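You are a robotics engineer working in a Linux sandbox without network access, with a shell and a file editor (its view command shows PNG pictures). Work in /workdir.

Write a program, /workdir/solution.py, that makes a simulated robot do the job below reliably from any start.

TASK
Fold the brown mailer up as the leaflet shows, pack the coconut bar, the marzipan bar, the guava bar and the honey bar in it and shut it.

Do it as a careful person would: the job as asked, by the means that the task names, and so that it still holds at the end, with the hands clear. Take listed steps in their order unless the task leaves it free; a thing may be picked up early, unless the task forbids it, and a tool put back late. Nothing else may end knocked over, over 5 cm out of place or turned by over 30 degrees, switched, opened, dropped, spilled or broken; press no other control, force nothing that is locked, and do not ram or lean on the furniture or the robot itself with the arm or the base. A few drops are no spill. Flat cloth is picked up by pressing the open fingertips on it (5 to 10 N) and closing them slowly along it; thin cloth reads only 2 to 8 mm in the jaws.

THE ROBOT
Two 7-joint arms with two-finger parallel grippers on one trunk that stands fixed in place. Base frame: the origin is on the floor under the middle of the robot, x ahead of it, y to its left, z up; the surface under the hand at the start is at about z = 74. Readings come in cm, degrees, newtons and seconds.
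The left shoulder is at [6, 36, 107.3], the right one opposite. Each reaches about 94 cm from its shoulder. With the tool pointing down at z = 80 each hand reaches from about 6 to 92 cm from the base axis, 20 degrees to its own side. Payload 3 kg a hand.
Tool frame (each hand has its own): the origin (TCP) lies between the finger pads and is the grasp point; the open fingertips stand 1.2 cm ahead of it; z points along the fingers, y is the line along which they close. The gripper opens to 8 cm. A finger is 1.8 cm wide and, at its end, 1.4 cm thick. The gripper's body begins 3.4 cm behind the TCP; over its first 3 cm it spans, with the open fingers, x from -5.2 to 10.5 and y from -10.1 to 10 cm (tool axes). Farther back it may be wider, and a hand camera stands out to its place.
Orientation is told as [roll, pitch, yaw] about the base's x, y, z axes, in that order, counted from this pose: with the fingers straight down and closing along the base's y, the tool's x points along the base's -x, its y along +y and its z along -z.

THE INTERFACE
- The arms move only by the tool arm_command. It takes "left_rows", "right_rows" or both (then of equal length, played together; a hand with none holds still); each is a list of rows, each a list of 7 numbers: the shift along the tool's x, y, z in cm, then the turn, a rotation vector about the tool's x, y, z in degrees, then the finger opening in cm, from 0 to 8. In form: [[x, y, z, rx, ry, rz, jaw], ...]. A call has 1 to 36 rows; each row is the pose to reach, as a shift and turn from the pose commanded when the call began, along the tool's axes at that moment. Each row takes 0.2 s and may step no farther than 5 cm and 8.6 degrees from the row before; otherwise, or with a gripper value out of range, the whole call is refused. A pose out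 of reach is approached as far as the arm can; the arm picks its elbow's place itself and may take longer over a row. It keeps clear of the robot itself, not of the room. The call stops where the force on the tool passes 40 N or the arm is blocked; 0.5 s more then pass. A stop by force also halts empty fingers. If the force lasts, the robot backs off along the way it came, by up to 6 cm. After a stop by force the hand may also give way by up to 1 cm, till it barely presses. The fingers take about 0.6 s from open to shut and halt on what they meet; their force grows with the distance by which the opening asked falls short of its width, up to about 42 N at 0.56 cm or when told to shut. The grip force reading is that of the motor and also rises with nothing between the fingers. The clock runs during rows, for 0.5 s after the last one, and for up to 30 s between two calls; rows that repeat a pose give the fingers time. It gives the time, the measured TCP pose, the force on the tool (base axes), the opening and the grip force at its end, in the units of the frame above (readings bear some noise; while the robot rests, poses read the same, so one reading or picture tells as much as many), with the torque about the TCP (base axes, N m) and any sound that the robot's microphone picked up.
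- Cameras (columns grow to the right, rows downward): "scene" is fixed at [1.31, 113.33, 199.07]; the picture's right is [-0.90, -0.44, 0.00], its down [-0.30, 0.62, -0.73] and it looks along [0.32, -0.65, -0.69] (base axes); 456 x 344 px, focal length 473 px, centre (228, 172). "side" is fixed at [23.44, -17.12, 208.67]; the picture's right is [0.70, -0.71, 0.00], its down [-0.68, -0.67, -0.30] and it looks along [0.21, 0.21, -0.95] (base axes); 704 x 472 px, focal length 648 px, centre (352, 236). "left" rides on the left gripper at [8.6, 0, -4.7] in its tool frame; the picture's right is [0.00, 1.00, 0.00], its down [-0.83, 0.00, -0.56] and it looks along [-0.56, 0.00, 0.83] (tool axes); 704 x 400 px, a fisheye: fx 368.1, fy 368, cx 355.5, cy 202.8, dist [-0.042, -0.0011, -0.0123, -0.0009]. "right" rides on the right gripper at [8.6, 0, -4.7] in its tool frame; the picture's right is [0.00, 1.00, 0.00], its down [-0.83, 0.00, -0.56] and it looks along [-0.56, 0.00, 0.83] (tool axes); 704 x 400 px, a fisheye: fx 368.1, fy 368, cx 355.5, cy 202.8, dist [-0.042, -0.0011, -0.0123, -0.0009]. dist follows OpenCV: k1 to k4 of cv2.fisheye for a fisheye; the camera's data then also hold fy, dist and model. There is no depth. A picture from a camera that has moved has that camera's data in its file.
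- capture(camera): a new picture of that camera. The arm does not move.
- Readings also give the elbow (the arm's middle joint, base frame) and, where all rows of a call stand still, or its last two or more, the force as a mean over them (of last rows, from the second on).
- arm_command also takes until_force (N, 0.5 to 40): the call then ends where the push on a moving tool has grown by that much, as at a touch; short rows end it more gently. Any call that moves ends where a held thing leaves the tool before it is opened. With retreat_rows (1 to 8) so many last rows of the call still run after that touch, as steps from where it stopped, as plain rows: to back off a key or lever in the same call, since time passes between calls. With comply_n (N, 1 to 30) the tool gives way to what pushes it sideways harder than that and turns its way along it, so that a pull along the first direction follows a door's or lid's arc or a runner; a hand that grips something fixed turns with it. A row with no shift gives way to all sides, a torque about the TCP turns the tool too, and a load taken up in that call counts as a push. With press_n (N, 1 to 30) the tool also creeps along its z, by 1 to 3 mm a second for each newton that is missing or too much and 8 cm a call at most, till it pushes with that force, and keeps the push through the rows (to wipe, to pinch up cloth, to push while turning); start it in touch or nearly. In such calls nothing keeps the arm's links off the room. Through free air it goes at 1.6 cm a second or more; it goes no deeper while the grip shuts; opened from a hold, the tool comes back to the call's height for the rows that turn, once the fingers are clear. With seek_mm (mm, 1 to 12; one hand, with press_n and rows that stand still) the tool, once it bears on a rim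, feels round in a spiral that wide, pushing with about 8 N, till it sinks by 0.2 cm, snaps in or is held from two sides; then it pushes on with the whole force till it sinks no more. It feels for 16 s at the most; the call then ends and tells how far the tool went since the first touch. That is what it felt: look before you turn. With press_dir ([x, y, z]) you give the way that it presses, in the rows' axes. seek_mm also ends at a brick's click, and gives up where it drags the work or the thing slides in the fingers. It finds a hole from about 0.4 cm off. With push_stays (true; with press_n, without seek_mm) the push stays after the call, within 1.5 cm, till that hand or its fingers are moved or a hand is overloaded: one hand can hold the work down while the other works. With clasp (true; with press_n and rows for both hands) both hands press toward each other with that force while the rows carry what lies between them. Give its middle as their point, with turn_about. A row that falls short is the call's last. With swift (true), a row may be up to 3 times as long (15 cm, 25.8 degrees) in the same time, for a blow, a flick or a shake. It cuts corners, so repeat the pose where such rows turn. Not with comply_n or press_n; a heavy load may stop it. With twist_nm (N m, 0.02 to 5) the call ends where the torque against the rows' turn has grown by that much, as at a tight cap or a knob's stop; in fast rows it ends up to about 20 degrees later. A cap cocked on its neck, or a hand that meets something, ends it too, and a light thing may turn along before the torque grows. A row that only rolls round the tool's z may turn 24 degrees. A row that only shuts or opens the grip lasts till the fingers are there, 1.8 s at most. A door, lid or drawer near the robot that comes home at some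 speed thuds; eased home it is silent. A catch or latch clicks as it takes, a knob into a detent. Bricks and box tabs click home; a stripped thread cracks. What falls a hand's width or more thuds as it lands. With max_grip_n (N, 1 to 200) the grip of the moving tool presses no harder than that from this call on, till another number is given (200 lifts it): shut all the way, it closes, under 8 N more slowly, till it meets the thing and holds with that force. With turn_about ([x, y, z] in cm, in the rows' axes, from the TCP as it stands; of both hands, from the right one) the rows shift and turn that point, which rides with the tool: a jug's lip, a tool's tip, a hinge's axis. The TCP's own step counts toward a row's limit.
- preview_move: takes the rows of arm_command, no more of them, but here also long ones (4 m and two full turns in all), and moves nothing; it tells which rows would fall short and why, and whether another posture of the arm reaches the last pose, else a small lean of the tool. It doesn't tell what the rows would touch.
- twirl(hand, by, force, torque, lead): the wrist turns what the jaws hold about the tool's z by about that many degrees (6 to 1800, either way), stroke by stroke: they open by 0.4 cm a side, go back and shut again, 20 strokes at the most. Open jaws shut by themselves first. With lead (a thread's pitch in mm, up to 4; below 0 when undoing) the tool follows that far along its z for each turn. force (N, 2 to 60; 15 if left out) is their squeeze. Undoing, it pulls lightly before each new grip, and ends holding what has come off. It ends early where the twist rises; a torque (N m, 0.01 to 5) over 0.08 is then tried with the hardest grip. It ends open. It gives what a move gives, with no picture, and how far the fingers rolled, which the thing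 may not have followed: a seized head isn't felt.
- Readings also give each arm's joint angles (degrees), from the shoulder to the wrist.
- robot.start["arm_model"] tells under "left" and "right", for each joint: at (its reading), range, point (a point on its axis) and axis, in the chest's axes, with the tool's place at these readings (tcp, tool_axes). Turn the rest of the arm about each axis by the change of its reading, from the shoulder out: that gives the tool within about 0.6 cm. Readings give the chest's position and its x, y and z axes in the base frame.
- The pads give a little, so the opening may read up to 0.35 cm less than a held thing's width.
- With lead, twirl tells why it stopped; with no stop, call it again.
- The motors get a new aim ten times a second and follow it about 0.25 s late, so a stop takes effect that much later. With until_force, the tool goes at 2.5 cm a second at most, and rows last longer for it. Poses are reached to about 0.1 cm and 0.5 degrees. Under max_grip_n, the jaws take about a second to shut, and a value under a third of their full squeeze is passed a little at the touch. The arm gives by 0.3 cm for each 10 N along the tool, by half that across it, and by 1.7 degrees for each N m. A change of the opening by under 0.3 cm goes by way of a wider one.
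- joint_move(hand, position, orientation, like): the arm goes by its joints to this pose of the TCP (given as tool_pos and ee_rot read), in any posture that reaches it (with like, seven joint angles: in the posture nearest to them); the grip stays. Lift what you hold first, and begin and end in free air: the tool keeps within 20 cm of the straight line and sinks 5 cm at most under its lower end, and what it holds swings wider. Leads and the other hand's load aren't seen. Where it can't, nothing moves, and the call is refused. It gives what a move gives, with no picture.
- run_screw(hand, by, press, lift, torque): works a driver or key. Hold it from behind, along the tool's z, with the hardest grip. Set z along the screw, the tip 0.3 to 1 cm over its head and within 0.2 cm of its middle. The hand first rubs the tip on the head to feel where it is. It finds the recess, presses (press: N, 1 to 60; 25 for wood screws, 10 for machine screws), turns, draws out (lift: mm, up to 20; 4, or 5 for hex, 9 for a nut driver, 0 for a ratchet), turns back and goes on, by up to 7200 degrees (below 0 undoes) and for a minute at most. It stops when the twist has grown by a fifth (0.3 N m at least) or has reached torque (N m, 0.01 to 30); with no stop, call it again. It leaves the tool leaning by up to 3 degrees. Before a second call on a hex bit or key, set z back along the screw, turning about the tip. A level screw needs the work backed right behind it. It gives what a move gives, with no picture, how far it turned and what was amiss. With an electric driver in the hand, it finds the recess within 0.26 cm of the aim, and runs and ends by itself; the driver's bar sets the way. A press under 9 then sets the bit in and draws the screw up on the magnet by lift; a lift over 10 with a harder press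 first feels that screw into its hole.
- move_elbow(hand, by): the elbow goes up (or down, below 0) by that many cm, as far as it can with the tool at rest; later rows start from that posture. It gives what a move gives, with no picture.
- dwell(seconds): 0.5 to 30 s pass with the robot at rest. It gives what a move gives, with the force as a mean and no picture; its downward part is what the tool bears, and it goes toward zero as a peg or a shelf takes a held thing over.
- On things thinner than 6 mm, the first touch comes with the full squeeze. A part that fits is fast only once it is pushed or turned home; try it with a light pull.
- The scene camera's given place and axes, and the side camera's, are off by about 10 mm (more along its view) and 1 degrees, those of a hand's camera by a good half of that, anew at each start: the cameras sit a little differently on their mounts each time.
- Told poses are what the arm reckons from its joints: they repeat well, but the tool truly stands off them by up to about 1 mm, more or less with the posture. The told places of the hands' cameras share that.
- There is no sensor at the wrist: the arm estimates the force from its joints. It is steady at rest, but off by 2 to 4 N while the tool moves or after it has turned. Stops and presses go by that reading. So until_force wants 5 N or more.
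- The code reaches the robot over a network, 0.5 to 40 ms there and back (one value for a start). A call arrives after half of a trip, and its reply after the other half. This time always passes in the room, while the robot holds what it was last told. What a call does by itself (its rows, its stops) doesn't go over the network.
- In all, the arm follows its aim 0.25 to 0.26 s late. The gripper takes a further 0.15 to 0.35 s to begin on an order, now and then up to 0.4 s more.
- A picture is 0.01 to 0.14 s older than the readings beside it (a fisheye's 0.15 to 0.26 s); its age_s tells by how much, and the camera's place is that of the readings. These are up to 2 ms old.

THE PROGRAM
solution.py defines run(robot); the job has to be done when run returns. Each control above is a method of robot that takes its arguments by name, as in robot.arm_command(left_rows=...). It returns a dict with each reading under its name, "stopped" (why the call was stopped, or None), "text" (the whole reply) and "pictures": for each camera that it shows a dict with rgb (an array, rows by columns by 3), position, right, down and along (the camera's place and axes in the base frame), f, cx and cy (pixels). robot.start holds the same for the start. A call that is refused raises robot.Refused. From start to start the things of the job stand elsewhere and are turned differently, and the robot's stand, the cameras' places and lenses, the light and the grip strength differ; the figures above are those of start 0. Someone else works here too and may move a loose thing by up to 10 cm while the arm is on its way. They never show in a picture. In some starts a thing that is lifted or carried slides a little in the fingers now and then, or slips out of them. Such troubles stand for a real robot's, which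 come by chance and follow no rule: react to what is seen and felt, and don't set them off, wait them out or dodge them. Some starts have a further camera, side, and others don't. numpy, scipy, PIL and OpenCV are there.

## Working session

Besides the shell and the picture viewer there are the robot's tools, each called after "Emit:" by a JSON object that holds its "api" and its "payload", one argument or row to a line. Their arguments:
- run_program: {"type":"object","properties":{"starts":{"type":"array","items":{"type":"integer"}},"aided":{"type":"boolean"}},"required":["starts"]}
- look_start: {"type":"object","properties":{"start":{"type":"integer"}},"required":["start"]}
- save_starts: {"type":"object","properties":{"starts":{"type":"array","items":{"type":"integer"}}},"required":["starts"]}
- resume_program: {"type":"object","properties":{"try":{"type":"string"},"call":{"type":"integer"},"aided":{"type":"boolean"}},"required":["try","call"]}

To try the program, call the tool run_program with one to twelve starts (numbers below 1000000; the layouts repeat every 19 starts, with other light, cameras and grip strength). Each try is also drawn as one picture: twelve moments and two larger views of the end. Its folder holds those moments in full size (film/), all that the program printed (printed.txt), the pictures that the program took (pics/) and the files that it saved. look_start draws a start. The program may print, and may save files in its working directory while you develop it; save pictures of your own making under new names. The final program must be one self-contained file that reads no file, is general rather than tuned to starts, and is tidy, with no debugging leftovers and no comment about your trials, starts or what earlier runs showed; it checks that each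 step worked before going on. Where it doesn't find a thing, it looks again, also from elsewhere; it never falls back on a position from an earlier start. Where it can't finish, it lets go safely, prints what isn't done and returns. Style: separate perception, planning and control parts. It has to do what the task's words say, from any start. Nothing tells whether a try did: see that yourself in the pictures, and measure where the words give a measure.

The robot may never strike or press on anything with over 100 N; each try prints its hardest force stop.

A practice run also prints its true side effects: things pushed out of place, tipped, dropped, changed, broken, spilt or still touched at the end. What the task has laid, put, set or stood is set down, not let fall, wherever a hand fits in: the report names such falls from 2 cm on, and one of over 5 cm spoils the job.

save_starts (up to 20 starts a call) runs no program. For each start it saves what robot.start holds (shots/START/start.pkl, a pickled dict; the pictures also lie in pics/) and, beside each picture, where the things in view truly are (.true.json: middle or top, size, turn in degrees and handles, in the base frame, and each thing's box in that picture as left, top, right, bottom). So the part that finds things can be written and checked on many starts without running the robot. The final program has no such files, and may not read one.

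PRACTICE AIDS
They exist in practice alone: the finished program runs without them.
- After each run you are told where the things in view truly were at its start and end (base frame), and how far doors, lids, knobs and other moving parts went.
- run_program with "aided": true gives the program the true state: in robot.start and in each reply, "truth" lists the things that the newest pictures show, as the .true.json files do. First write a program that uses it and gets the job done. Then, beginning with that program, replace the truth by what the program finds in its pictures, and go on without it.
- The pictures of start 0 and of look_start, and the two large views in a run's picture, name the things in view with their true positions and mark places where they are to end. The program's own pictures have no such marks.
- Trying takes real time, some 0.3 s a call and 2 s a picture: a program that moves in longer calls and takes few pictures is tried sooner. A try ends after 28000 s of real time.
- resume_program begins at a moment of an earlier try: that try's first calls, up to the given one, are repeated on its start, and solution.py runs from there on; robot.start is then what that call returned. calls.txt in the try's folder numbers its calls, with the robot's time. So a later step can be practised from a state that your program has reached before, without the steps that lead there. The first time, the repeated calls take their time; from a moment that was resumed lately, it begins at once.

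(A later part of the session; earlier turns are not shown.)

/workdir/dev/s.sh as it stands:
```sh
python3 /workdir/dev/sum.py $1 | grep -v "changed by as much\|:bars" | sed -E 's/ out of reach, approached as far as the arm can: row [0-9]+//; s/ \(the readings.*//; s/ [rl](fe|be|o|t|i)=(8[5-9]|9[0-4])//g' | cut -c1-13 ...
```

Emit:
{"api": "run_program", "payload": {
  "starts": [211,213,215,218,219,225,227,223],
  "aided": true
}}

```text
start 211: the program ran to its end; ended at 756 s after 419 calls; force stops 2, the hardest at 40 N; side effects: none; picture: runs/074_start211/film.png
truly, at the start (base frame, cm): brown mailer middle [41.3, -8.8, 74.1], turned 48.0 degrees; coconut bar middle [45.4, 18.2, 74.8], turned -131.0 degrees; brown mailer inside top [41.0, -8.5, 74.3], turned 48.0 degrees; marzipan bar middle [42.6, 32.0, 74.8], turned -54.0 degrees; guava bar middle [33.6, -31.0, 74.8], turned 166.0 degrees; honey bar middle [44.3, -29.1, 74.8], turned -20.0 degrees; brown mailer right inner wall middle [53.3, 4.3, 74.1], turned to 0.0 degrees (shut 90.0, open 0.0); brown mailer right wall top middle [51.5, 2.3, 74.1], turned to -0.0 degrees (shut 90.0, open 0.0); brown mailer right back ear middle [43.7, 4.9, 74.1], turned to 0.0 degrees (shut 90.0, open 0.0); brown mailer right outer wall middle [49.6, 0.3, 74.1], turned to -0.0 degrees (shut 90.0, open 0.0); brown mailer right lid wing middle [37.2, 9.1, 74.1], turned to 0.0 degrees (shut 90.0, open 0.0); brown mailer right front ear middle [54.7, -5.2, 74.1], turned to -0.0 degrees (shut 90.0, open 0.0); brown mailer left front ear middle [38.9, -22.5, 74.1], turned to -0.0 degrees (shut 90.0, open 0.0); brown mailer back wall middle [35.7, -3.7, 74.1], turned to -0.0 degrees (shut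 90.0, open 0.0); brown mailer front wall middle [46.9, -13.9, 74.1], turned to 0.0 degrees (shut 90.0, open 0.0); brown mailer lid middle [30.2, 1.4, 74.1], turned to -0.0 degrees (shut 90.0, open 0.0)
truly, at the end (base frame, cm): brown mailer middle [46.3, 0.3, 74.1], turned -90.0 degrees; coconut bar middle [45.3, 6.0, 75.1], turned 0.0 degrees; brown mailer inside top [46.7, 0.3, 74.3], turned -90.0 degrees; marzipan bar middle [45.2, 2.1, 75.1], turned 0.0 degrees; guava bar middle [45.3, -5.5, 75.1], turned 180.0 degrees; honey bar middle [45.2, -1.6, 75.1], turned 1.0 degrees; brown mailer left wall top middle [46.3, 9.8, 79.1], turned to 90.0 degrees (shut 90.0, open 0.0); brown mailer right wall top middle [46.2, -9.2, 79.1], turned to 90.4 degrees (shut 90.0, open 0.0); brown mailer left front ear middle [43.1, 9.8, 76.7], turned to 89.4 degrees (shut 90.0, open 0.0); brown mailer right front ear middle [43.0, -9.2, 76.7], turned to 89.4 degrees (shut 90.0, open 0.0); brown mailer left outer wall middle [46.3, 10.1, 76.6], turned to 89.4 degrees (shut 90.0, open 0.0); brown mailer right outer wall middle [46.2, -9.6, 76.6], turned to 89.4 degrees (shut 90.0, open 0.0); brown mailer left lid wing middle [46.5, 8.9, 77.1], turned to 93.0 degrees (shut 90.0, open 0.0); brown mailer right lid wing middle [46.3, -8.3, 77.1], turned to 93.0 degrees (shut 90.0, open 0.0); brown mailer left inner wall middle [46.3, 9.4, 76.7], turned to 89.2 degrees (shut 90.0, open 0.0); brown mailer right inner wall middle [46.2, -8.9, 76.7], turned to 88.8 degrees (shut 90.0, open 0.0)
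truly, parts that move: brown mailer right inner wall turns from 90 (shut) to 0 (open) degrees: 0 at the start, 0 to 111.3 on the way, 88.8 at the end; brown mailer right wall top turns from 90 (shut) to 0 (open) degrees: -0 at the start, -0 to 98.3 on the way, 90.4 at the end; brown mailer right back ear turns from 90 (shut) to 0 (open) degrees: 0 at the start, -1.4 to 154.8 on the way, 89.4 at the end; brown mailer right outer wall turns from 90 (shut) to 0 (open) degrees: -0 at the start, -0 to 90.5 on the way, 89.4 at the end; brown mailer right lid wing turns from 90 (shut) to 0 (open) degrees: 0 at the start, 0 to 172 on the way, 93 at the end; brown mailer right front ear turns from 90 (shut) to 0 (open) degrees: -0 at the start, -0 to 166.3 on the way, 89.4 at the end; brown mailer left front ear turns from 90 (shut) to 0 (open) degrees: -0 at the start, -0 to 164.7 on the way, 89.4 at the end; brown mailer back wall turns from 90 (shut) to 0 (open) degrees: -0 at the start, -0.1 to 89.8 on the way, 89.7 at the end

start 213: the program ran to its end; ended at 745 s after 415 calls; force stops 3, the hardest at 40 N; side effects: none; picture: runs/074_start213/film.png
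truly, at the start (base frame, cm): brown mailer middle [49.1, 5.5, 74.1], turned 109.0 degrees; coconut bar middle [46.3, 37.9, 74.8], turned -159.0 degrees; brown mailer inside top [48.7, 5.3, 74.3], turned 109.0 degrees; marzipan bar middle [56.1, 35.6, 74.8], turned -8.0 degrees; guava bar middle [61.3, -23.9, 74.8], turned 163.0 degrees; honey bar middle [41.5, -31.4, 74.8], turned -162.0 degrees; brown mailer left inner wall middle [55.0, -11.3, 74.1], turned to -0.0 degrees (shut 90.0, open 0.0); brown mailer left wall top middle [54.1, -8.8, 74.1], turned to -0.0 degrees (shut 90.0, open 0.0); brown mailer left outer wall middle [53.2, -6.2, 74.1], turned to -0.0 degrees (shut 90.0, open 0.0); brown mailer left front ear middle [60.0, -3.1, 74.1], turned to -0.0 degrees (shut 90.0, open 0.0); brown mailer left back ear middle [45.9, -8.1, 74.1], turned to 0.0 degrees (shut 90.0, open 0.0); brown mailer right front ear middle [52.3, 19.0, 74.1], turned to -0.0 degrees (shut 90.0, open 0.0); brown mailer right wall top middle [44.1, 19.7, 74.1], turned to 0.0 degrees (shut 90.0, open 0.0); brown mailer left lid wing middle [38.3, -9.4, 74.1], turned to 0.0 degrees (shut 90.0, open 0.0); brown mailer right inner wall middle [43.2, 22.2, 74.1], turned to 0.0 degrees (shut 90.0, open 0.0); brown mailer right outer wall middle [45.0, 17.1, 74.1], turned to -0.0 degrees (shut 90.0, open 0.0)
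truly, at the end (base frame, cm): brown mailer middle [45.5, 0.1, 74.1], turned -88.0 degrees; coconut bar middle [44.2, 5.7, 75.1], turned -178.0 degrees; brown mailer inside top [45.9, 0.2, 74.3], turned -88.0 degrees; marzipan bar middle [44.4, 1.9, 75.1], turned 2.0 degrees; honey bar middle [44.5, -1.7, 75.1], turned -178.0 degrees; brown mailer left wall top middle [45.2, 9.7, 79.1], turned to 89.6 degrees (shut 90.0, open 0.0); brown mailer right wall top middle [45.7, -9.4, 79.1], turned to 90.0 degrees (shut 90.0, open 0.0); brown mailer left front ear middle [42.0, 9.6, 76.7], turned to 89.3 degrees (shut 90.0, open 0.0); brown mailer right front ear middle [42.5, -9.5, 76.7], turned to 89.3 degrees (shut 90.0, open 0.0); brown mailer left outer wall middle [45.2, 10.0, 76.6], turned to 89.4 degrees (shut 90.0, open 0.0); brown mailer right outer wall middle [45.8, -9.7, 76.6], turned to 89.4 degrees (shut 90.0, open 0.0); brown mailer left inner wall middle [45.2, 9.3, 76.7], turned to 89.6 degrees (shut 90.0, open 0.0); brown mailer left lid wing middle [45.5, 8.8, 77.1], turned to 93.1 degrees (shut 90.0, open 0.0); brown mailer right lid wing middle [46.0, -8.5, 77.1], turned to 92.4 degrees (shut 90.0, open 0.0); brown mailer right inner wall middle [45.7, -9.0, 76.7], turned to 89.1 degrees (shut 90.0, open 0.0); brown mailer left back ear middle [48.2, 9.7, 76.5], turned to 89.4 degrees (shut 90.0, open 0.0)
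truly, parts that move: brown mailer left inner wall turns from 90 (shut) to 0 (open) degrees: -0 at the start, -0 to 108.8 on the way, 89.6 at the end; brown mailer left wall top turns from 90 (shut) to 0 (open) degrees: -0 at the start, -0.6 to 98 on the way, 89.6 at the end; brown mailer left outer wall turns from 90 (shut) to 0 (open) degrees: -0 at the start, -0.1 to 90.5 on the way, 89.4 at the end; brown mailer left front ear turns from 90 (shut) to 0 (open) degrees: -0 at the start, -0 to 164.3 on the way, 89.3 at the end; brown mailer left back ear turns from 90 (shut) to 0 (open) degrees: 0 at the start, -3 to 156.4 on the way, 89.4 at the end; brown mailer right front ear turns from 90 (shut) to 0 (open) degrees: -0 at the start, -0 to 165.3 on the way, 89.3 at the end; brown mailer right wall top turns from 90 (shut) to 0 (open) degrees: 0 at the start, 0 to 98.2 on the way, 90 at the end; brown mailer left lid wing turns from 90 (shut) to 0 (open) degrees: 0 at the start, 0 to 172 on the way, 93.1 at the end

start 215: the program ran to its end; ended at 828 s after 416 calls; force stops 2, the hardest at 40 N; side effects: none; picture: runs/074_start215/film.png
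truly, at the start (base frame, cm): brown mailer middle [45.6, -0.2, 74.1], turned -73.0 degrees; coconut bar middle [50.8, 27.6, 74.8], turned -127.0 degrees; brown mailer inside top [45.9, -0.1, 74.3], turned -73.0 degrees; marzipan bar middle [60.8, 32.0, 74.8], turned -99.0 degrees; guava bar middle [42.4, -32.3, 74.8], turned -128.0 degrees; honey bar middle [69.5, -11.4, 74.8], turned -112.0 degrees; brown mailer left lid wing middle [57.1, 14.1, 74.1], turned to 0.0 degrees (shut 90.0, open 0.0); brown mailer left back ear middle [49.4, 13.1, 74.1], turned to 0.0 degrees (shut 90.0, open 0.0); brown mailer left inner wall middle [40.5, 16.8, 74.1], turned to 0.0 degrees (shut 90.0, open 0.0); brown mailer left wall top middle [41.3, 14.2, 74.1], turned to 0.0 degrees (shut 90.0, open 0.0); brown mailer left outer wall middle [42.1, 11.6, 74.1], turned to -0.0 degrees (shut 90.0, open 0.0); brown mailer right inner wall middle [50.6, -17.3, 74.1], turned to 0.0 degrees (shut 90.0, open 0.0); brown mailer right wall top middle [49.9, -14.7, 74.1], turned to 0.0 degrees (shut 90.0, open 0.0); brown mailer right outer wall middle [49.1, -12.0, 74.1], turned to -0.0 degrees (shut 90.0, open 0.0); brown mailer right front ear middle [41.7, -13.6, 74.1], turned to -0.0 degrees (shut 90.0, open 0.0); brown mailer lid middle [60.0, 4.0, 74.1], turned to -0.0 degrees (shut 90.0, open 0.0)
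truly, at the end (base frame, cm): brown mailer middle [46.1, -0.7, 74.1], turned -89.0 degrees; coconut bar middle [44.9, 5.0, 75.1], turned 2.0 degrees; brown mailer inside top [46.5, -0.7, 74.3], turned -89.0 degrees; marzipan bar middle [45.1, 1.2, 75.1], turned 2.0 degrees; guava bar middle [45.2, -6.4, 75.1], turned -178.0 degrees; honey bar middle [45.2, -2.6, 75.1], turned -180.0 degrees; brown mailer left wall top middle [45.9, 8.9, 79.1], turned to 89.2 degrees (shut 90.0, open 0.0); brown mailer right wall top middle [46.3, -10.2, 79.1], turned to 80.9 degrees (shut 90.0, open 0.0); brown mailer left front ear middle [42.7, 8.8, 76.7], turned to 89.4 degrees (shut 90.0, open 0.0); brown mailer right front ear middle [43.1, -10.3, 76.7], turned to 89.4 degrees (shut 90.0, open 0.0); brown mailer left outer wall middle [45.9, 9.2, 76.6], turned to 89.4 degrees (shut 90.0, open 0.0); brown mailer right outer wall middle [46.3, -10.5, 76.6], turned to 89.5 degrees (shut 90.0, open 0.0); brown mailer left inner wall middle [45.9, 8.5, 76.7], turned to 89.9 degrees (shut 90.0, open 0.0); brown mailer right inner wall middle [46.3, -9.8, 76.8], turned to 98.2 degrees (shut 90.0, open 0.0); brown mailer left lid wing middle [46.2, 7.9, 77.1], turned to 93.8 degrees (shut 90.0, open 0.0); brown mailer right lid wing middle [46.6, -9.3, 77.1], turned to 93.4 degrees (shut 90.0, open 0.0)
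truly, parts that move: brown mailer left lid wing turns from 90 (shut) to 0 (open) degrees: 0 at the start, 0 to 172 on the way, 93.8 at the end; brown mailer left back ear turns from 90 (shut) to 0 (open) degrees: 0 at the start, -3.2 to 154.6 on the way, 89.4 at the end; brown mailer left inner wall turns from 90 (shut) to 0 (open) degrees: 0 at the start, 0 to 109.9 on the way, 89.9 at the end; brown mailer left wall top turns from 90 (shut) to 0 (open) degrees: 0 at the start, -0.5 to 94 on the way, 89.2 at the end; brown mailer left outer wall turns from 90 (shut) to 0 (open) degrees: -0 at the start, -0 to 90.1 on the way, 89.4 at the end; brown mailer right inner wall turns from 90 (shut) to 0 (open) degrees: 0 at the start, 0 to 110.5 on the way, 98.2 at the end; brown mailer right wall top turns from 90 (shut) to 0 (open) degrees: 0 at the start, 0 to 98.9 on the way, 80.9 at the end; brown mailer right outer wall turns from 90 (shut) to 0 (open) degrees: -0 at the start, -0.1 to 90.1 on the way, 89.5 at the end

start 218: the program ran to its end; ended at 754 s after 408 calls; force stops 2, the hardest at 40 N; side effects: none; picture: runs/074_start218/film.png
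truly, at the start (base frame, cm): brown mailer middle [43.7, -5.3, 74.1], turned -124.0 degrees; coconut bar middle [40.2, 16.8, 74.8], turned -13.0 degrees; brown mailer inside top [44.0, -5.5, 74.3], turned -124.0 degrees; marzipan bar middle [69.1, 21.7, 74.8], turned 66.0 degrees; guava bar middle [36.6, -29.4, 74.8], turned -3.0 degrees; honey bar middle [67.3, -27.9, 74.8], turned -25.0 degrees; brown mailer left inner wall middle [53.7, 9.4, 74.1], turned to 0.0 degrees (shut 90.0, open 0.0); brown mailer left wall top middle [52.2, 7.2, 74.1], turned to 0.0 degrees (shut 90.0, open 0.0); brown mailer left outer wall middle [50.6, 4.9, 74.1], turned to -0.0 degrees (shut 90.0, open 0.0); brown mailer left back ear middle [56.5, 0.1, 74.1], turned to 0.0 degrees (shut 90.0, open 0.0); brown mailer left front ear middle [44.2, 8.6, 74.1], turned to -0.0 degrees (shut 90.0, open 0.0); brown mailer right lid wing middle [50.3, -22.5, 74.1], turned to 0.0 degrees (shut 90.0, open 0.0); brown mailer left lid wing middle [62.1, -5.2, 74.1], turned to 0.0 degrees (shut 90.0, open 0.0); brown mailer right back ear middle [43.2, -19.2, 74.1], turned to 0.0 degrees (shut 90.0, open 0.0); brown mailer right inner wall middle [33.6, -19.9, 74.1], turned to 0.0 degrees (shut 90.0, open 0.0); brown mailer right wall top middle [35.1, -17.7, 74.1], turned to 0.0 degrees (shut 90.0, open 0.0)
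truly, at the end (base frame, cm): brown mailer middle [46.8, 0.5, 74.1], turned -91.0 degrees; coconut bar middle [45.6, 6.1, 75.1], turned 0.0 degrees; brown mailer inside top [47.2, 0.5, 74.3], turned -91.0 degrees; guava bar middle [45.6, -5.3, 75.1], turned -1.0 degrees; honey bar middle [46.0, -1.5, 75.1], turned -1.0 degrees; brown mailer left wall top middle [46.9, 10.0, 79.1], turned to 89.3 degrees (shut 90.0, open 0.0); brown mailer right wall top middle [46.6, -9.1, 79.1], turned to 90.2 degrees (shut 90.0, open 0.0); brown mailer left front ear middle [43.7, 10.0, 76.7], turned to 89.4 degrees (shut 90.0, open 0.0); brown mailer right front ear middle [43.4, -9.0, 76.7], turned to 89.3 degrees (shut 90.0, open 0.0); brown mailer left outer wall middle [46.9, 10.3, 76.6], turned to 89.4 degrees (shut 90.0, open 0.0); brown mailer right outer wall middle [46.6, -9.4, 76.6], turned to 89.4 degrees (shut 90.0, open 0.0); brown mailer left inner wall middle [46.9, 9.6, 76.7], turned to 89.8 degrees (shut 90.0, open 0.0); brown mailer right inner wall middle [46.6, -8.7, 76.7], turned to 89.0 degrees (shut 90.0, open 0.0); brown mailer left lid wing middle [47.2, 9.1, 77.1], turned to 93.1 degrees (shut 90.0, open 0.0); brown mailer right lid wing middle [47.0, -8.1, 77.1], turned to 93.7 degrees (shut 90.0, open 0.0); brown mailer left back ear middle [49.9, 9.9, 76.6], turned to 89.4 degrees (shut 90.0, open 0.0)
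truly, parts that move: brown mailer left inner wall turns from 90 (shut) to 0 (open) degrees: 0 at the start, 0 to 110.6 on the way, 89.8 at the end; brown mailer left wall top turns from 90 (shut) to 0 (open) degrees: 0 at the start, -0.5 to 96.2 on the way, 89.3 at the end; brown mailer left outer wall turns from 90 (shut) to 0 (open) degrees: -0 at the start, -0 to 90.3 on the way, 89.4 at the end; brown mailer left back ear turns from 90 (shut) to 0 (open) degrees: 0 at the start, -3.6 to 154.9 on the way, 89.4 at the end; brown mailer left front ear turns from 90 (shut) to 0 (open) degrees: -0 at the start, -0 to 166.1 on the way, 89.4 at the end; brown mailer right lid wing turns from 90 (shut) to 0 (open) degrees: 0 at the start, 0 to 172 on the way, 93.7 at the end; brown mailer left lid wing turns from 90 (shut) to 0 (open) degrees: 0 at the start, 0 to 172 on the way, 93.1 at the end; brown mailer right back ear turns from 90 (shut) to 0 (open) degrees: 0 at the start, -1.4 to 156.8 on the way, 89.4 at the end

start 219: the program ran to its end; ended at 925 s after 459 calls; force stops 8, the hardest at 40 N; side effects: none; picture: runs/074_start219/film.png
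truly, at the start (base frame, cm): brown mailer middle [57.2, 4.3, 74.1], turned 108.0 degrees; coconut bar middle [49.8, 42.6, 74.8], turned 175.0 degrees; brown mailer inside top [56.8, 4.2, 74.3], turned 108.0 degrees; marzipan bar middle [38.1, 21.3, 74.8], turned -152.0 degrees; guava bar middle [46.7, -21.7, 74.8], turned -134.0 degrees; honey bar middle [46.1, -34.7, 74.8], turned 118.0 degrees; brown mailer left inner wall middle [62.6, -12.6, 74.1], turned to 0.0 degrees (shut 90.0, open 0.0); brown mailer left wall top middle [61.8, -10.0, 74.1], turned to 0.0 degrees (shut 90.0, open 0.0); brown mailer left back ear middle [53.7, -9.1, 74.1], turned to 0.0 degrees (shut 90.0, open 0.0); brown mailer left outer wall middle [61.0, -7.4, 74.1], turned to -0.0 degrees (shut 90.0, open 0.0); brown mailer left lid wing middle [46.0, -10.2, 74.1], turned to 0.0 degrees (shut 90.0, open 0.0); brown mailer left front ear middle [67.9, -4.5, 74.1], turned to -0.0 degrees (shut 90.0, open 0.0); brown mailer right inner wall middle [51.8, 21.3, 74.1], turned to 0.0 degrees (shut 90.0, open 0.0); brown mailer right wall top middle [52.6, 18.7, 74.1], turned to 0.0 degrees (shut 90.0, open 0.0); brown mailer right front ear middle [60.7, 17.8, 74.1], turned to -0.0 degrees (shut 90.0, open 0.0); brown mailer right outer wall middle [53.4, 16.0, 74.1], turned to -0.0 degrees (shut 90.0, open 0.0)
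truly, at the end (base frame, cm): brown mailer middle [46.1, -0.3, 74.1], turned -90.0 degrees; coconut bar middle [44.5, 12.6, 74.8], turned -180.0 degrees; brown mailer inside top [46.5, -0.3, 74.3], turned -90.0 degrees; marzipan bar middle [44.3, 33.0, 74.8], turned 180.0 degrees; guava bar middle [56.0, -33.0, 74.8], turned 180.0 degrees; honey bar middle [46.1, -34.7, 74.8], turned 118.0 degrees; brown mailer right lid wing middle [52.0, -10.7, 84.1], turned to 0.4 degrees (shut 90.0, open 0.0); brown mailer left lid wing middle [51.9, 10.2, 84.1], turned to 0.4 degrees (shut 90.0, open 0.0); brown mailer left wall top middle [46.0, 9.3, 79.1], turned to 90.2 degrees (shut 90.0, open 0.0); brown mailer right wall top middle [46.1, -9.8, 79.0], turned to 91.2 degrees (shut 90.0, open 0.0); brown mailer left outer wall middle [46.0, 9.6, 76.6], turned to 89.4 degrees (shut 90.0, open 0.0); brown mailer left front ear middle [43.0, 9.2, 76.5], turned to 89.4 degrees (shut 90.0, open 0.0); brown mailer left inner wall middle [46.0, 8.9, 76.7], turned to 89.0 degrees (shut 90.0, open 0.0); brown mailer left back ear middle [49.1, 9.3, 76.6], turned to 89.4 degrees (shut 90.0, open 0.0); brown mailer right outer wall middle [46.1, -10.1, 76.6], turned to 89.4 degrees (shut 90.0, open 0.0); brown mailer right front ear middle [43.1, -9.8, 76.5], turned to 89.4 degrees (shut 90.0, open 0.0)
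truly, parts that move: brown mailer left inner wall turns from 90 (shut) to 0 (open) degrees: 0 at the start, 0 to 100.9 on the way, 89 at the end; brown mailer left wall top turns from 90 (shut) to 0 (open) degrees: 0 at the start, -0.7 to 97.4 on the way, 90.2 at the end; brown mailer left back ear turns from 90 (shut) to 0 (open) degrees: 0 at the start, -3.3 to 155.2 on the way, 89.4 at the end; brown mailer left outer wall turns from 90 (shut) to 0 (open) degrees: -0 at the start, -0 to 89.8 on the way, 89.4 at the end; brown mailer left lid wing turns from 90 (shut) to 0 (open) degrees: 0 at the start, 0 to 0.5 on the way, 0.4 at the end; brown mailer left front ear turns from 90 (shut) to 0 (open) degrees: -0 at the start, -0 to 163 on the way, 89.4 at the end; brown mailer right inner wall turns from 90 (shut) to 0 (open) degrees: 0 at the start, -0.3 to 109.3 on the way, 88 at the end; brown mailer right wall top turns from 90 (shut) to 0 (open) degrees: 0 at the start, -0.5 to 97.9 on the way, 91.2 at the end

start 225: the program ran to its end; ended at 734 s after 396 calls; force stops 2, the hardest at 40 N; side effects: none; picture: runs/074_start225/film.png
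truly, at the start (base frame, cm): brown mailer middle [39.9, -3.7, 74.1], turned -33.0 degrees; coconut bar middle [32.7, 22.7, 74.8], turned -132.0 degrees; brown mailer inside top [40.1, -3.3, 74.3], turned -33.0 degrees; marzipan bar middle [64.5, 25.0, 74.8], turned -175.0 degrees; guava bar middle [45.0, -50.2, 74.8], turned -98.0 degrees; honey bar middle [45.4, -23.9, 74.8], turned 11.0 degrees; brown mailer tuck flap middle [51.8, 15.0, 74.1], turned to -0.0 degrees (shut 90.0, open 0.0); brown mailer right lid wing middle [56.9, 3.5, 74.1], turned to 0.0 degrees (shut 90.0, open 0.0); brown mailer lid middle [48.0, 9.0, 74.1], turned to -0.0 degrees (shut 90.0, open 0.0); brown mailer right back ear middle [53.8, -3.7, 74.1], turned to 0.0 degrees (shut 90.0, open 0.0); brown mailer back wall middle [44.0, 2.8, 74.1], turned to -0.0 degrees (shut 90.0, open 0.0); brown mailer left lid wing middle [39.3, 14.7, 74.1], turned to 0.0 degrees (shut 90.0, open 0.0); brown mailer right front ear middle [45.8, -16.2, 74.1], turned to -0.0 degrees (shut 90.0, open 0.0); brown mailer right inner wall middle [54.9, -13.2, 74.1], turned to 0.0 degrees (shut 90.0, open 0.0); brown mailer right wall top middle [52.6, -11.8, 74.1], turned to 0.0 degrees (shut 90.0, open 0.0); leaflet middle [81.0, -22.0, 87.3], turned -94.0 degrees
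truly, at the end (base frame, cm): brown mailer middle [46.6, -0.2, 74.1], turned -91.0 degrees; coconut bar middle [45.6, 5.4, 75.1], turned -1.0 degrees; brown mailer inside top [47.0, -0.2, 74.3], turned -91.0 degrees; honey bar middle [45.5, -2.2, 75.1], turned -3.0 degrees; brown mailer right wall top middle [46.4, -9.7, 79.0], turned to 92.5 degrees (shut 90.0, open 0.0); brown mailer left wall top middle [46.8, 9.3, 79.1], turned to 90.2 degrees (shut 90.0, open 0.0); brown mailer right front ear middle [43.2, -9.6, 76.7], turned to 89.4 degrees (shut 90.0, open 0.0); brown mailer left front ear middle [43.6, 9.4, 76.7], turned to 89.4 degrees (shut 90.0, open 0.0); brown mailer right outer wall middle [46.4, -10.0, 76.6], turned to 89.4 degrees (shut 90.0, open 0.0); brown mailer left outer wall middle [46.8, 9.7, 76.6], turned to 89.4 degrees (shut 90.0, open 0.0); brown mailer right lid wing middle [46.7, -8.8, 77.1], turned to 93.1 degrees (shut 90.0, open 0.0); brown mailer right inner wall middle [46.4, -9.3, 76.7], turned to 86.7 degrees (shut 90.0, open 0.0); brown mailer left inner wall middle [46.8, 9.0, 76.7], turned to 88.9 degrees (shut 90.0, open 0.0); brown mailer left lid wing middle [47.1, 8.4, 77.1], turned to 93.2 degrees (shut 90.0, open 0.0); brown mailer right back ear middle [49.4, -9.8, 76.5], turned to 89.4 degrees (shut 90.0, open 0.0); brown mailer left back ear middle [49.8, 9.3, 76.5], turned to 89.4 degrees (shut 90.0, open 0.0)
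truly, parts that move: brown mailer tuck flap turns from 90 (shut) to 0 (open) degrees: -0 at the start, -0 to 98.4 on the way, 84.3 at the end; brown mailer right lid wing turns from 90 (shut) to 0 (open) degrees: 0 at the start, 0 to 172 on the way, 93.1 at the end; brown mailer lid turns from 90 (shut) to 0 (open) degrees: -0 at the start, -1 to 94.5 on the way, 94.5 at the end; brown mailer right back ear turns from 90 (shut) to 0 (open) degrees: 0 at the start, -1.4 to 155.7 on the way, 89.4 at the end; brown mailer back wall turns from 90 (shut) to 0 (open) degrees: -0 at the start, -0.1 to 88.4 on the way, 88.2 at the end; brown mailer left lid wing turns from 90 (shut) to 0 (open) degrees: 0 at the start, 0 to 172 on the way, 93.2 at the end; brown mailer right front ear turns from 90 (shut) to 0 (open) degrees: -0 at the start, -0 to 163.6 on the way, 89.4 at the end; brown mailer right inner wall turns from 90 (shut) to 0 (open) degrees: 0 at the start, 0 to 111.1 on the way, 86.7 at the end

start 227: the program ran to its end; ended at 785 s after 429 calls; force stops 2, the hardest at 40 N; side effects: none; picture: runs/074_start227/film.png
truly, at the start (base frame, cm): brown mailer middle [41.2, -14.3, 74.1], turned 128.0 degrees; coconut bar middle [45.3, 6.7, 74.8], turned -75.0 degrees; brown mailer inside top [40.9, -14.6, 74.3], turned 128.0 degrees; marzipan bar middle [50.2, 18.3, 74.8], turned -11.0 degrees; guava bar middle [34.7, -42.3, 74.8], turned 129.0 degrees; honey bar middle [65.1, -30.1, 74.8], turned -137.0 degrees; leaflet middle [80.1, -2.3, 87.3], turned -88.0 degrees; brown mailer left back ear middle [42.5, -28.2, 74.1], turned to 0.0 degrees (shut 90.0, open 0.0); brown mailer left lid wing middle [35.6, -31.9, 74.1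], turned to 0.0 degrees (shut 90.0, open 0.0); brown mailer left inner wall middle [52.1, -28.4, 74.1], turned to 0.0 degrees (shut 90.0, open 0.0); brown mailer left wall top middle [50.4, -26.3, 74.1], turned to -0.0 degrees (shut 90.0, open 0.0); brown mailer left outer wall middle [48.7, -24.1, 74.1], turned to -0.0 degrees (shut 90.0, open 0.0); brown mailer front wall middle [47.2, -9.7, 74.1], turned to 0.0 degrees (shut 90.0, open 0.0); brown mailer right front ear middle [39.9, -0.5, 74.1], turned to -0.0 degrees (shut 90.0, open 0.0); brown mailer left front ear middle [54.2, -19.0, 74.1], turned to -0.0 degrees (shut 90.0, open 0.0); brown mailer lid middle [29.3, -23.6, 74.1], turned to -0.0 degrees (shut 90.0, open 0.0)
truly, at the end (base frame, cm): brown mailer middle [46.6, -0.3, 74.1], turned -91.0 degrees; coconut bar middle [45.6, 5.3, 75.1], turned -1.0 degrees; brown mailer inside top [47.0, -0.3, 74.3], turned -91.0 degrees; marzipan bar middle [45.5, 1.4, 75.1], turned -1.0 degrees; guava bar middle [45.8, -6.1, 75.1], turned -1.0 degrees; honey bar middle [45.6, -2.4, 75.1], turned 179.0 degrees; brown mailer left wall top middle [46.8, 9.2, 79.1], turned to 90.0 degrees (shut 90.0, open 0.0); brown mailer right wall top middle [46.4, -9.8, 79.1], turned to 90.1 degrees (shut 90.0, open 0.0); brown mailer left front ear middle [43.6, 9.3, 76.7], turned to 89.4 degrees (shut 90.0, open 0.0); brown mailer right front ear middle [43.2, -9.7, 76.7], turned to 89.4 degrees (shut 90.0, open 0.0); brown mailer left outer wall middle [46.8, 9.6, 76.6], turned to 89.4 degrees (shut 90.0, open 0.0); brown mailer right outer wall middle [46.4, -10.2, 76.6], turned to 89.4 degrees (shut 90.0, open 0.0); brown mailer left lid wing middle [46.9, 8.3, 77.1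], turned to 93.2 degrees (shut 90.0, open 0.0); brown mailer left inner wall middle [46.8, 8.8, 76.7], turned to 89.2 degrees (shut 90.0, open 0.0); brown mailer right inner wall middle [46.4, -9.4, 76.7], turned to 89.1 degrees (shut 90.0, open 0.0); brown mailer right lid wing middle [46.6, -8.7, 77.1], turned to 100.8 degrees (shut 90.0, open 0.0)
truly, parts that move: brown mailer left back ear turns from 90 (shut) to 0 (open) degrees: 0 at the start, -3.5 to 155.9 on the way, 89.4 at the end; brown mailer left lid wing turns from 90 (shut) to 0 (open) degrees: 0 at the start, 0 to 172 on the way, 93.2 at the end; brown mailer left inner wall turns from 90 (shut) to 0 (open) degrees: 0 at the start, 0 to 105.9 on the way, 89.2 at the end; brown mailer left wall top turns from 90 (shut) to 0 (open) degrees: -0 at the start, -0.5 to 97.8 on the way, 90 at the end; brown mailer left outer wall turns from 90 (shut) to 0 (open) degrees: -0 at the start, -0 to 90.4 on the way, 89.4 at the end; brown mailer front wall turns from 90 (shut) to 0 (open) degrees: 0 at the start, 0 to 96 on the way, 83.7 at the end; brown mailer right front ear turns from 90 (shut) to 0 (open) degrees: -0 at the start, -0 to 165.7 on the way, 89.4 at the end; brown mailer left front ear turns from 90 (shut) to 0 (open) degrees: -0 at the start, -0 to 165.5 on the way, 89.4 at the end

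start 223: the program ran to its end; ended at 790 s after 438 calls; force stops 5, the hardest at 40 N; side effects: none; picture: runs/074_start223/film.png
truly, at the start (base frame, cm): brown mailer middle [56.4, -19.1, 74.1], turned 45.0 degrees; coconut bar middle [52.0, 12.1, 74.8], turned 111.0 degrees; brown mailer inside top [56.1, -18.9, 74.3], turned 45.0 degrees; marzipan bar middle [68.5, 8.8, 74.8], turned -145.0 degrees; guava bar middle [57.1, -51.2, 74.8], turned -175.0 degrees; honey bar middle [77.8, -46.9, 74.8], turned 58.0 degrees; brown mailer tuck flap middle [40.8, -3.5, 74.1], turned to -0.0 degrees (shut 90.0, open 0.0); brown mailer right lid wing middle [53.1, -1.0, 74.1], turned to 0.0 degrees (shut 90.0, open 0.0); brown mailer lid middle [45.8, -8.5, 74.1], turned to -0.0 degrees (shut 90.0, open 0.0); brown mailer left inner wall middle [43.8, -31.7, 74.1], turned to 0.0 degrees (shut 90.0, open 0.0); brown mailer left wall top middle [45.7, -29.8, 74.1], turned to 0.0 degrees (shut 90.0, open 0.0); brown mailer left front ear middle [53.4, -32.7, 74.1], turned to -0.0 degrees (shut 90.0, open 0.0); brown mailer left outer wall middle [47.7, -27.8, 74.1], turned to -0.0 degrees (shut 90.0, open 0.0); brown mailer left lid wing middle [38.3, -15.8, 74.1], turned to 0.0 degrees (shut 90.0, open 0.0); brown mailer back wall middle [51.0, -13.7, 74.1], turned to -0.0 degrees (shut 90.0, open 0.0); brown mailer right back ear middle [59.4, -5.6, 74.1], turned to 0.0 degrees (shut 90.0, open 0.0)
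truly, at the end (base frame, cm): brown mailer middle [48.6, 0.6, 74.1], turned -88.0 degrees; coconut bar middle [47.4, 6.3, 75.1], turned -178.0 degrees; marzipan bar middle [47.5, 2.2, 75.1], turned -178.0 degrees; guava bar middle [47.7, -5.3, 75.1], turned -178.0 degrees; honey bar middle [47.5, -1.4, 75.1], turned 2.0 degrees; brown mailer right wall top middle [48.9, -9.0, 79.0], turned to 92.0 degrees (shut 90.0, open 0.0); brown mailer left wall top middle [48.2, 10.1, 79.1], turned to 89.9 degrees (shut 90.0, open 0.0); brown mailer right front ear middle [45.7, -9.1, 76.7], turned to 89.4 degrees (shut 90.0, open 0.0); brown mailer left front ear middle [45.1, 10.0, 76.7], turned to 89.4 degrees (shut 90.0, open 0.0); brown mailer right outer wall middle [48.9, -9.3, 76.6], turned to 89.4 degrees (shut 90.0, open 0.0); brown mailer left outer wall middle [48.2, 10.4, 76.6], turned to 89.4 degrees (shut 90.0, open 0.0); brown mailer right lid wing middle [49.1, -8.0, 77.1], turned to 92.9 degrees (shut 90.0, open 0.0); brown mailer right inner wall middle [48.9, -8.6, 76.7], turned to 87.2 degrees (shut 90.0, open 0.0); brown mailer left lid wing middle [48.5, 9.2, 77.1], turned to 93.1 degrees (shut 90.0, open 0.0); brown mailer left inner wall middle [48.3, 9.7, 76.7], turned to 89.2 degrees (shut 90.0, open 0.0); brown mailer right back ear middle [51.9, -8.8, 76.5], turned to 89.4 degrees (shut 90.0, open 0.0)
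truly, parts that move: brown mailer tuck flap turns from 90 (shut) to 0 (open) degrees: -0 at the start, -0 to 100.2 on the way, 85 at the end; brown mailer right lid wing turns from 90 (shut) to 0 (open) degrees: 0 at the start, 0 to 172 on the way, 92.9 at the end; brown mailer lid turns from 90 (shut) to 0 (open) degrees: -0 at the start, -0.5 to 93.9 on the way, 93.9 at the end; brown mailer left inner wall turns from 90 (shut) to 0 (open) degrees: 0 at the start, 0 to 109.7 on the way, 89.2 at the end; brown mailer left wall top turns from 90 (shut) to 0 (open) degrees: 0 at the start, -0.4 to 98.4 on the way, 89.9 at the end; brown mailer left front ear turns from 90 (shut) to 0 (open) degrees: -0 at the start, -0 to 162.7 on the way, 89.4 at the end; brown mailer left outer wall turns from 90 (shut) to 0 (open) degrees: -0 at the start, -0 to 90.5 on the way, 89.4 at the end; brown mailer left lid wing turns from 90 (shut) to 0 (open) degrees: 0 at the start, 0 to 172 on the way, 93.1 at the end
```

```bash
cd /workdir && sh dev/s.sh 074
```

```text
#### 074_start211 L 2 reached end t 755.9
2:!! 52 ['row 22 (right): LIMIT at 40 N']
2:!! 85 ['row 10 (right): LIMIT at 40 N']
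end:folds rw=93 B=90 F=84 L=93 T=86 lw=93
#### 074_start213 L 4 reached end t 745.0
2:!! 31 ['row 6 (left): LIMIT at 40 N']
2:!! 42 ['row 7 (left): LIMIT at 40 N']
end:folds lw=93 F=84 rw=92 B=88 L=94 T=84
#### 074_start215 L 6 reached end t 827.7
2:!! 53 ['row 10 (right): LIMIT at 40 N']
9:!! 162 ['row 2 (left): LIMIT at 40 N']
12:!! 256 ['row 22 (left): SLIP']
12:The marzipan bar slipped from the fingers.
12:Could not pack the marzipan bar: the bar is not in the box
12:Could not pack the marzipan bar: the hand cannot get at the bar
end:folds lw=94 ri=98 rt=81 L=94 rw=93 T=85 B=88 F=83
#### 074_start218 L 9 reached end t 754.0
2:!! 56 ['row 16 (left): LIMIT at 40 N']
2:!! 68 ['row 8 (left): LIMIT at 40 N']
end:folds rw=94 lw=93 L=95 B=88 T=84 F=84
#### 074_start219 L 10 reached 11 t 574
2:!! 50 ['row 13 (left): LIMIT at 40 N']
2:!! 61 ['row 7 (left): LIMIT at 40 N']
6:!! 214 ['row 8 (left): SLIP']
6:look 220 q=0.36 1s moved [-2.1,0.8,1.1] err [-1.8,-4.2,0.0] F=89(31) B=61(55)(79) ro=38(1)
6:Could not raise the flap on the right: the mailer does not look as it should
9:!! 298 ['row 6 (right): LIMIT at 40 N']
11:!! 342 ['row 21 (left): SLIP']
11:The coconut bar slipped from the fingers.
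11:Could not pack the coconut bar: the bar is not in the box
11:Could not pack the coconut bar: the hand cannot get at the bar
11:Could not pack the coconut bar: the hand cannot get at the bar
11:Could not pack the coconut bar: the arm was stopped: row 28 (left): LIMIT at 40 N
11:GAVE UP
11:folds B=86 F=89
#### 074_start223 L 14 reached end t 790.3
2:!! 61 ['row 8 (right): LIMIT at 40 N']
2:!! 73 ['row 18 (right): LIMIT at 40 N']
2:!! 95 ['row 21 (left): LIMIT at 40 N']
end:folds T=85 rw=93 L=94 lw=93 B=89 F=84
#### 074_start225 L 16 reached end t 733.9
2:!! 61 ['row 12 (right): LIMIT at 40 N']
2:!! 72 ['row 17 (right): LIMIT at 40 N']
end:folds T=84 rw=93 L=94 B=88 lw=93 F=84
#### 074_start227 L 18 reached end t 785.1
2:!! 98 ['row 8 (left): LIMIT at 40 N']
2:!! 130 ['row 10 (right): LIMIT at 40 N']
end:folds lw=93 F=84 L=93 B=90 T=86 rw=101
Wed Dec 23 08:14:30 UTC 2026
```

```bash
cd /workdir && sed -n '/== 11/,$p' runs/074_start219/log.txt | cut -c1-150 | head -70; ls runs/074_start219/pics/*.png | xargs -n1 basename | tail -n 75 | sed 's/.png//; s/_left/l/; s/_right/r/' | tr '\n' ' '
```

```text
== 11 pack the coconut bar call 328 t=574
    .329/0 l[1,-1,-4]j3.04 r[0,1,-1]j8.01 [0.2,0.2,0.1]  
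    .330/1 l[1,-1,-4]j3.04 r[1,1,-2]j8.01 [0.2,0.2,0.1]  
    .331/2 l[-1,0,-4]j3.04 r[0,1,-1]j8.01 [0.2,0.2,0.1]  
    .332/0 l[-3,-1,-1]j7.96 r[-1,-2,0]j8.01 [0.2,0.2,0.1]  
  look 334 q=0.91 0s moved [0.2,0.1,0.1] err [-0.0,-0.2,-0.0]
    .335/0 l[0,-1,-4]j7.96 r[0,-3,-1]j8.01 [0.0,0.2,0.0]  
    .336/1 l[0,-1,1]j7.96 r[0,-2,-2]j8.01 [0.0,0.2,0.0]  
    .338/0 l[1,0,0]j4.76 r[0,-2,-2]j8.01 [0.0,0.2,0.0]  
    .339/1 l[-2,-1,2]j4.76 r[0,-3,-1]j8.01 [0.0,0.2,0.0]  
    .340/0 l[-2,-1,1]j3.17 r[0,-3,-1]j8.01 [0.0,0.2,0.0]  
    .341/1 l[0,0,-1]j3.17 r[1,-3,-1]j8.01 [0.0,0.2,0.0]  
  !! 342 ['stopped in row 21 (left hand): the held thing left the tool']
    .342/0 l[-2,0,1]j1.07 r[0,-2,-1]j8.01 [0.0,0.2,0.0]  
The coconut bar slipped from the fingers.
    .343/0 l[0,0,1]j8.01 r[0,-1,-2]j8.01 [0.0,0.2,0.0]  
Could not pack the coconut bar: the bar is not in the box
    .347/0 l[0,0,1]j8.01 r[0,-2,-2]j8.01 [0.0,0.2,0.0]  
    .348/0 l[-1,1,0]j8.01 r[-1,-2,0]j8.01 [0.0,0.2,0.0]  
    .349/0 l[-4,2,3]j8.01 r[-1,-1,0]j8.01 [0.0,0.2,0.0]  
  look 352 q=0.87 0s moved [0.0,-0.0,0.1] err [0.0,-0.2,0.1]
    .353/0 l[-1,0,2]j0.00 r[-1,-2,-2]j8.01 [-0.0,0.2,-0.1]  
    .354/1 l[-1,1,1]j0.00 r[0,-2,-2]j8.01 [-0.0,0.2,-0.1]  
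    .355/2 l[-1,0,0]j0.00 r[0,-3,-1]j8.01 [-0.0,0.2,-0.1]  
    .356/0 l[0,1,0]j8.01 r[-1,-2,-2]j8.01 [-0.0,0.2,-0.1]  
    .357/1 l[-1,0,2]j8.01 r[1,-2,-1]j8.01 [-0.0,0.2,-0.1]  
    .359/0 l[-2,0,1]j0.00 r[-1,-2,-2]j8.01 [-0.0,0.2,-0.1]  
    .360/1 l[-1,0,1]j0.00 r[0,-2,0]j8.01 [-0.0,0.2,-0.1]  
    .361/2 l[0,-1,0]j0.00 r[1,-2,-1]j8.01 [-0.0,0.2,-0.1]  
    .362/0 l[-1,-1,1]j7.98 r[0,-2,0]j8.01 [-0.0,0.2,-0.1]  
    .363/1 l[1,0,0]j7.98 r[-1,-2,0]j8.01 [-0.0,0.2,-0.1]  
    .365/0 l[0,1,0]j0.00 r[-1,-2,-2]j8.01 [-0.0,0.2,-0.1]  
    .366/1 l[7,1,4]j0.00 r[-1,-2,-2]j8.01 [-0.0,0.2,-0.1]  
    .367/2 l[-2,0,-1]j0.00 r[1,-2,-2]j8.01 [-0.0,0.2,-0.1]  
    .368/0 l[0,0,-2]j8.01 r[0,-1,0]j8.01 [-0.0,0.2,-0.1]  
    .369/1 l[1,0,2]j8.01 r[0,-3,0]j8.01 [-0.0,0.2,-0.1]  
Could not pack the coconut bar: the hand cannot get at the bar
    .371/0 l[0,0,2]j8.01 r[0,-4,0]j8.01 [-0.0,0.2,-0.1]  
    .372/0 l[1,-1,0]j8.01 r[0,0,-2]j8.01 [-0.0,0.2,-0.1]  
    .373/0 l[-1,1,3]j8.01 r[0,0,1]j8.01 [-0.0,0.2,-0.1]  
  look 376 q=0.88 0s moved [0.0,0.0,-0.1] err [0.0,-0.2,-0.0]
    .377/0 l[1,0,2]j0.00 r[-1,-1,-1]j8.01 [-0.0,0.2,0.0]  
    .378/1 l[1,-1,2]j0.00 r[0,-2,0]j8.01 [-0.0,0.2,-0.0]  
    .379/2 l[-1,1,2]j0.00 r[1,-2,0]j8.01 [-0.0,0.2,-0.0]  
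    .380/0 l[-1,0,0]j7.98 r[0,-2,-2]j8.01 [-0.0,0.2,-0.0]  
    .381/1 l[0,0,1]j7.98 r[1,-1,0]j8.01 [-0.0,0.2,-0.0]  
    .383/0 l[0,0,2]j0.00 r[0,-2,-1]j8.01 [-0.0,0.2,0.0]  
    .384/1 l[2,0,1]j0.00 r[-1,-3,-2]j8.01 [-0.0,0.2,-0.0]  
    .385/2 l[0,-1,0]j0.00 r[-1,-2,-1]j8.01 [-0.0,0.2,-0.0]  
    .386/0 l[1,0,0]j7.96 r[0,-1,-1]j8.01 [-0.0,0.2,-0.0]  
    .387/1 l[0,0,2]j7.96 r[-1,-2,-1]j8.01 [-0.0,0.2,-0.0]  
    .389/0 l[-1,1,1]j0.00 r[0,-1,-1]j8.01 [-0.0,0.2,0.0]  
    .390/1 l[0,0,1]j0.00 r[0,-1,-1]j8.01 [-0.0,0.2,-0.0]  
    .391/2 l[-1,-1,0]j0.00 r[0,-1,0]j8.01 [-0.0,0.2,-0.0]  
    .392/0 l[-1,1,0]j8.01 r[0,-2,0]j8.01 [-0.0,0.2,-0.0]  
    .393/1 l[1,0,2]j8.01 r[1,-2,-1]j8.01 [-0.0,0.2,-0.0]  
Could not pack the coconut bar: the hand cannot get at the bar
    .395/0 l[1,0,1]j8.01 r[1,-2,-1]j8.01 [-0.0,0.2,-0.0]  
    .396/0 l[2,0,0]j8.01 r[0,-2,-1]j8.01 [-0.0,0.2,0.0]  
    .397/0 l[-2,1,2]j8.01 r[0,0,-1]j8.01 [-0.0,0.2,0.0]  
  look 400 q=0.88 0s moved [0.0,-0.0,0.0] err [0.1,-0.2,0.0]
    .401/0 l[1,1,0]j0.00 r[0,-2,-2]j8.01 [-0.1,0.2,-0.0]  
    .402/1 l[0,-1,2]j0.00 r[-1,-1,-1]j8.01 [-0.1,0.2,-0.1]  
    .403/2 l[1,-1,1]j0.00 r[0,-2,0]j8.01 [-0.1,0.2,-0.1]  
    .404/0 l[1,0,0]j8.01 r[0,-1,-2]j8.01 [-0.1,0.2,-0.1]  
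    .405/1 l[1,-1,2]j8.01 r[1,-1,-1]j8.01 [-0.1,0.2,-0.1]  
    .407/0 l[0,0,0]j0.00 r[-1,-3,-1]j8.01 [-0.1,0.2,-0.0]  
    .408/1 l[0,0,2]j0.00 r[-1,-1,-1]j8.01 [-0.1,0.2,-0.1]  
    .409/2 l[0,-1,1]j0.00 r[0,-2,0]j8.01 [-0.1,0.2,-0.1]  
    .410/0 l[1,0,0]j8.01 r[0,-2,-1]j8.01 [-0.1,0.2,-0.1]  
133l 134r 136l 137r 144l 145r 148l 149r 157l 158r 160l 161r 168l 169r 172l 173r 183l 184r 187l 188r 196r 209l 210r 212l 213r 223l 224r 226l 227r 236r 247r 258r 263l 264r 267l 268r 270l 271r 276r 287r 305l 315l 317l 325r 348r 354l 380l 381r 384l 392l 393r 394l 399l 400r 407l 413l 420l 425l 426r 432l 439l 445l 451l 452r 458l 465l 471l 476l 477r 484l 490l 497l 502l 503r 509l 
```

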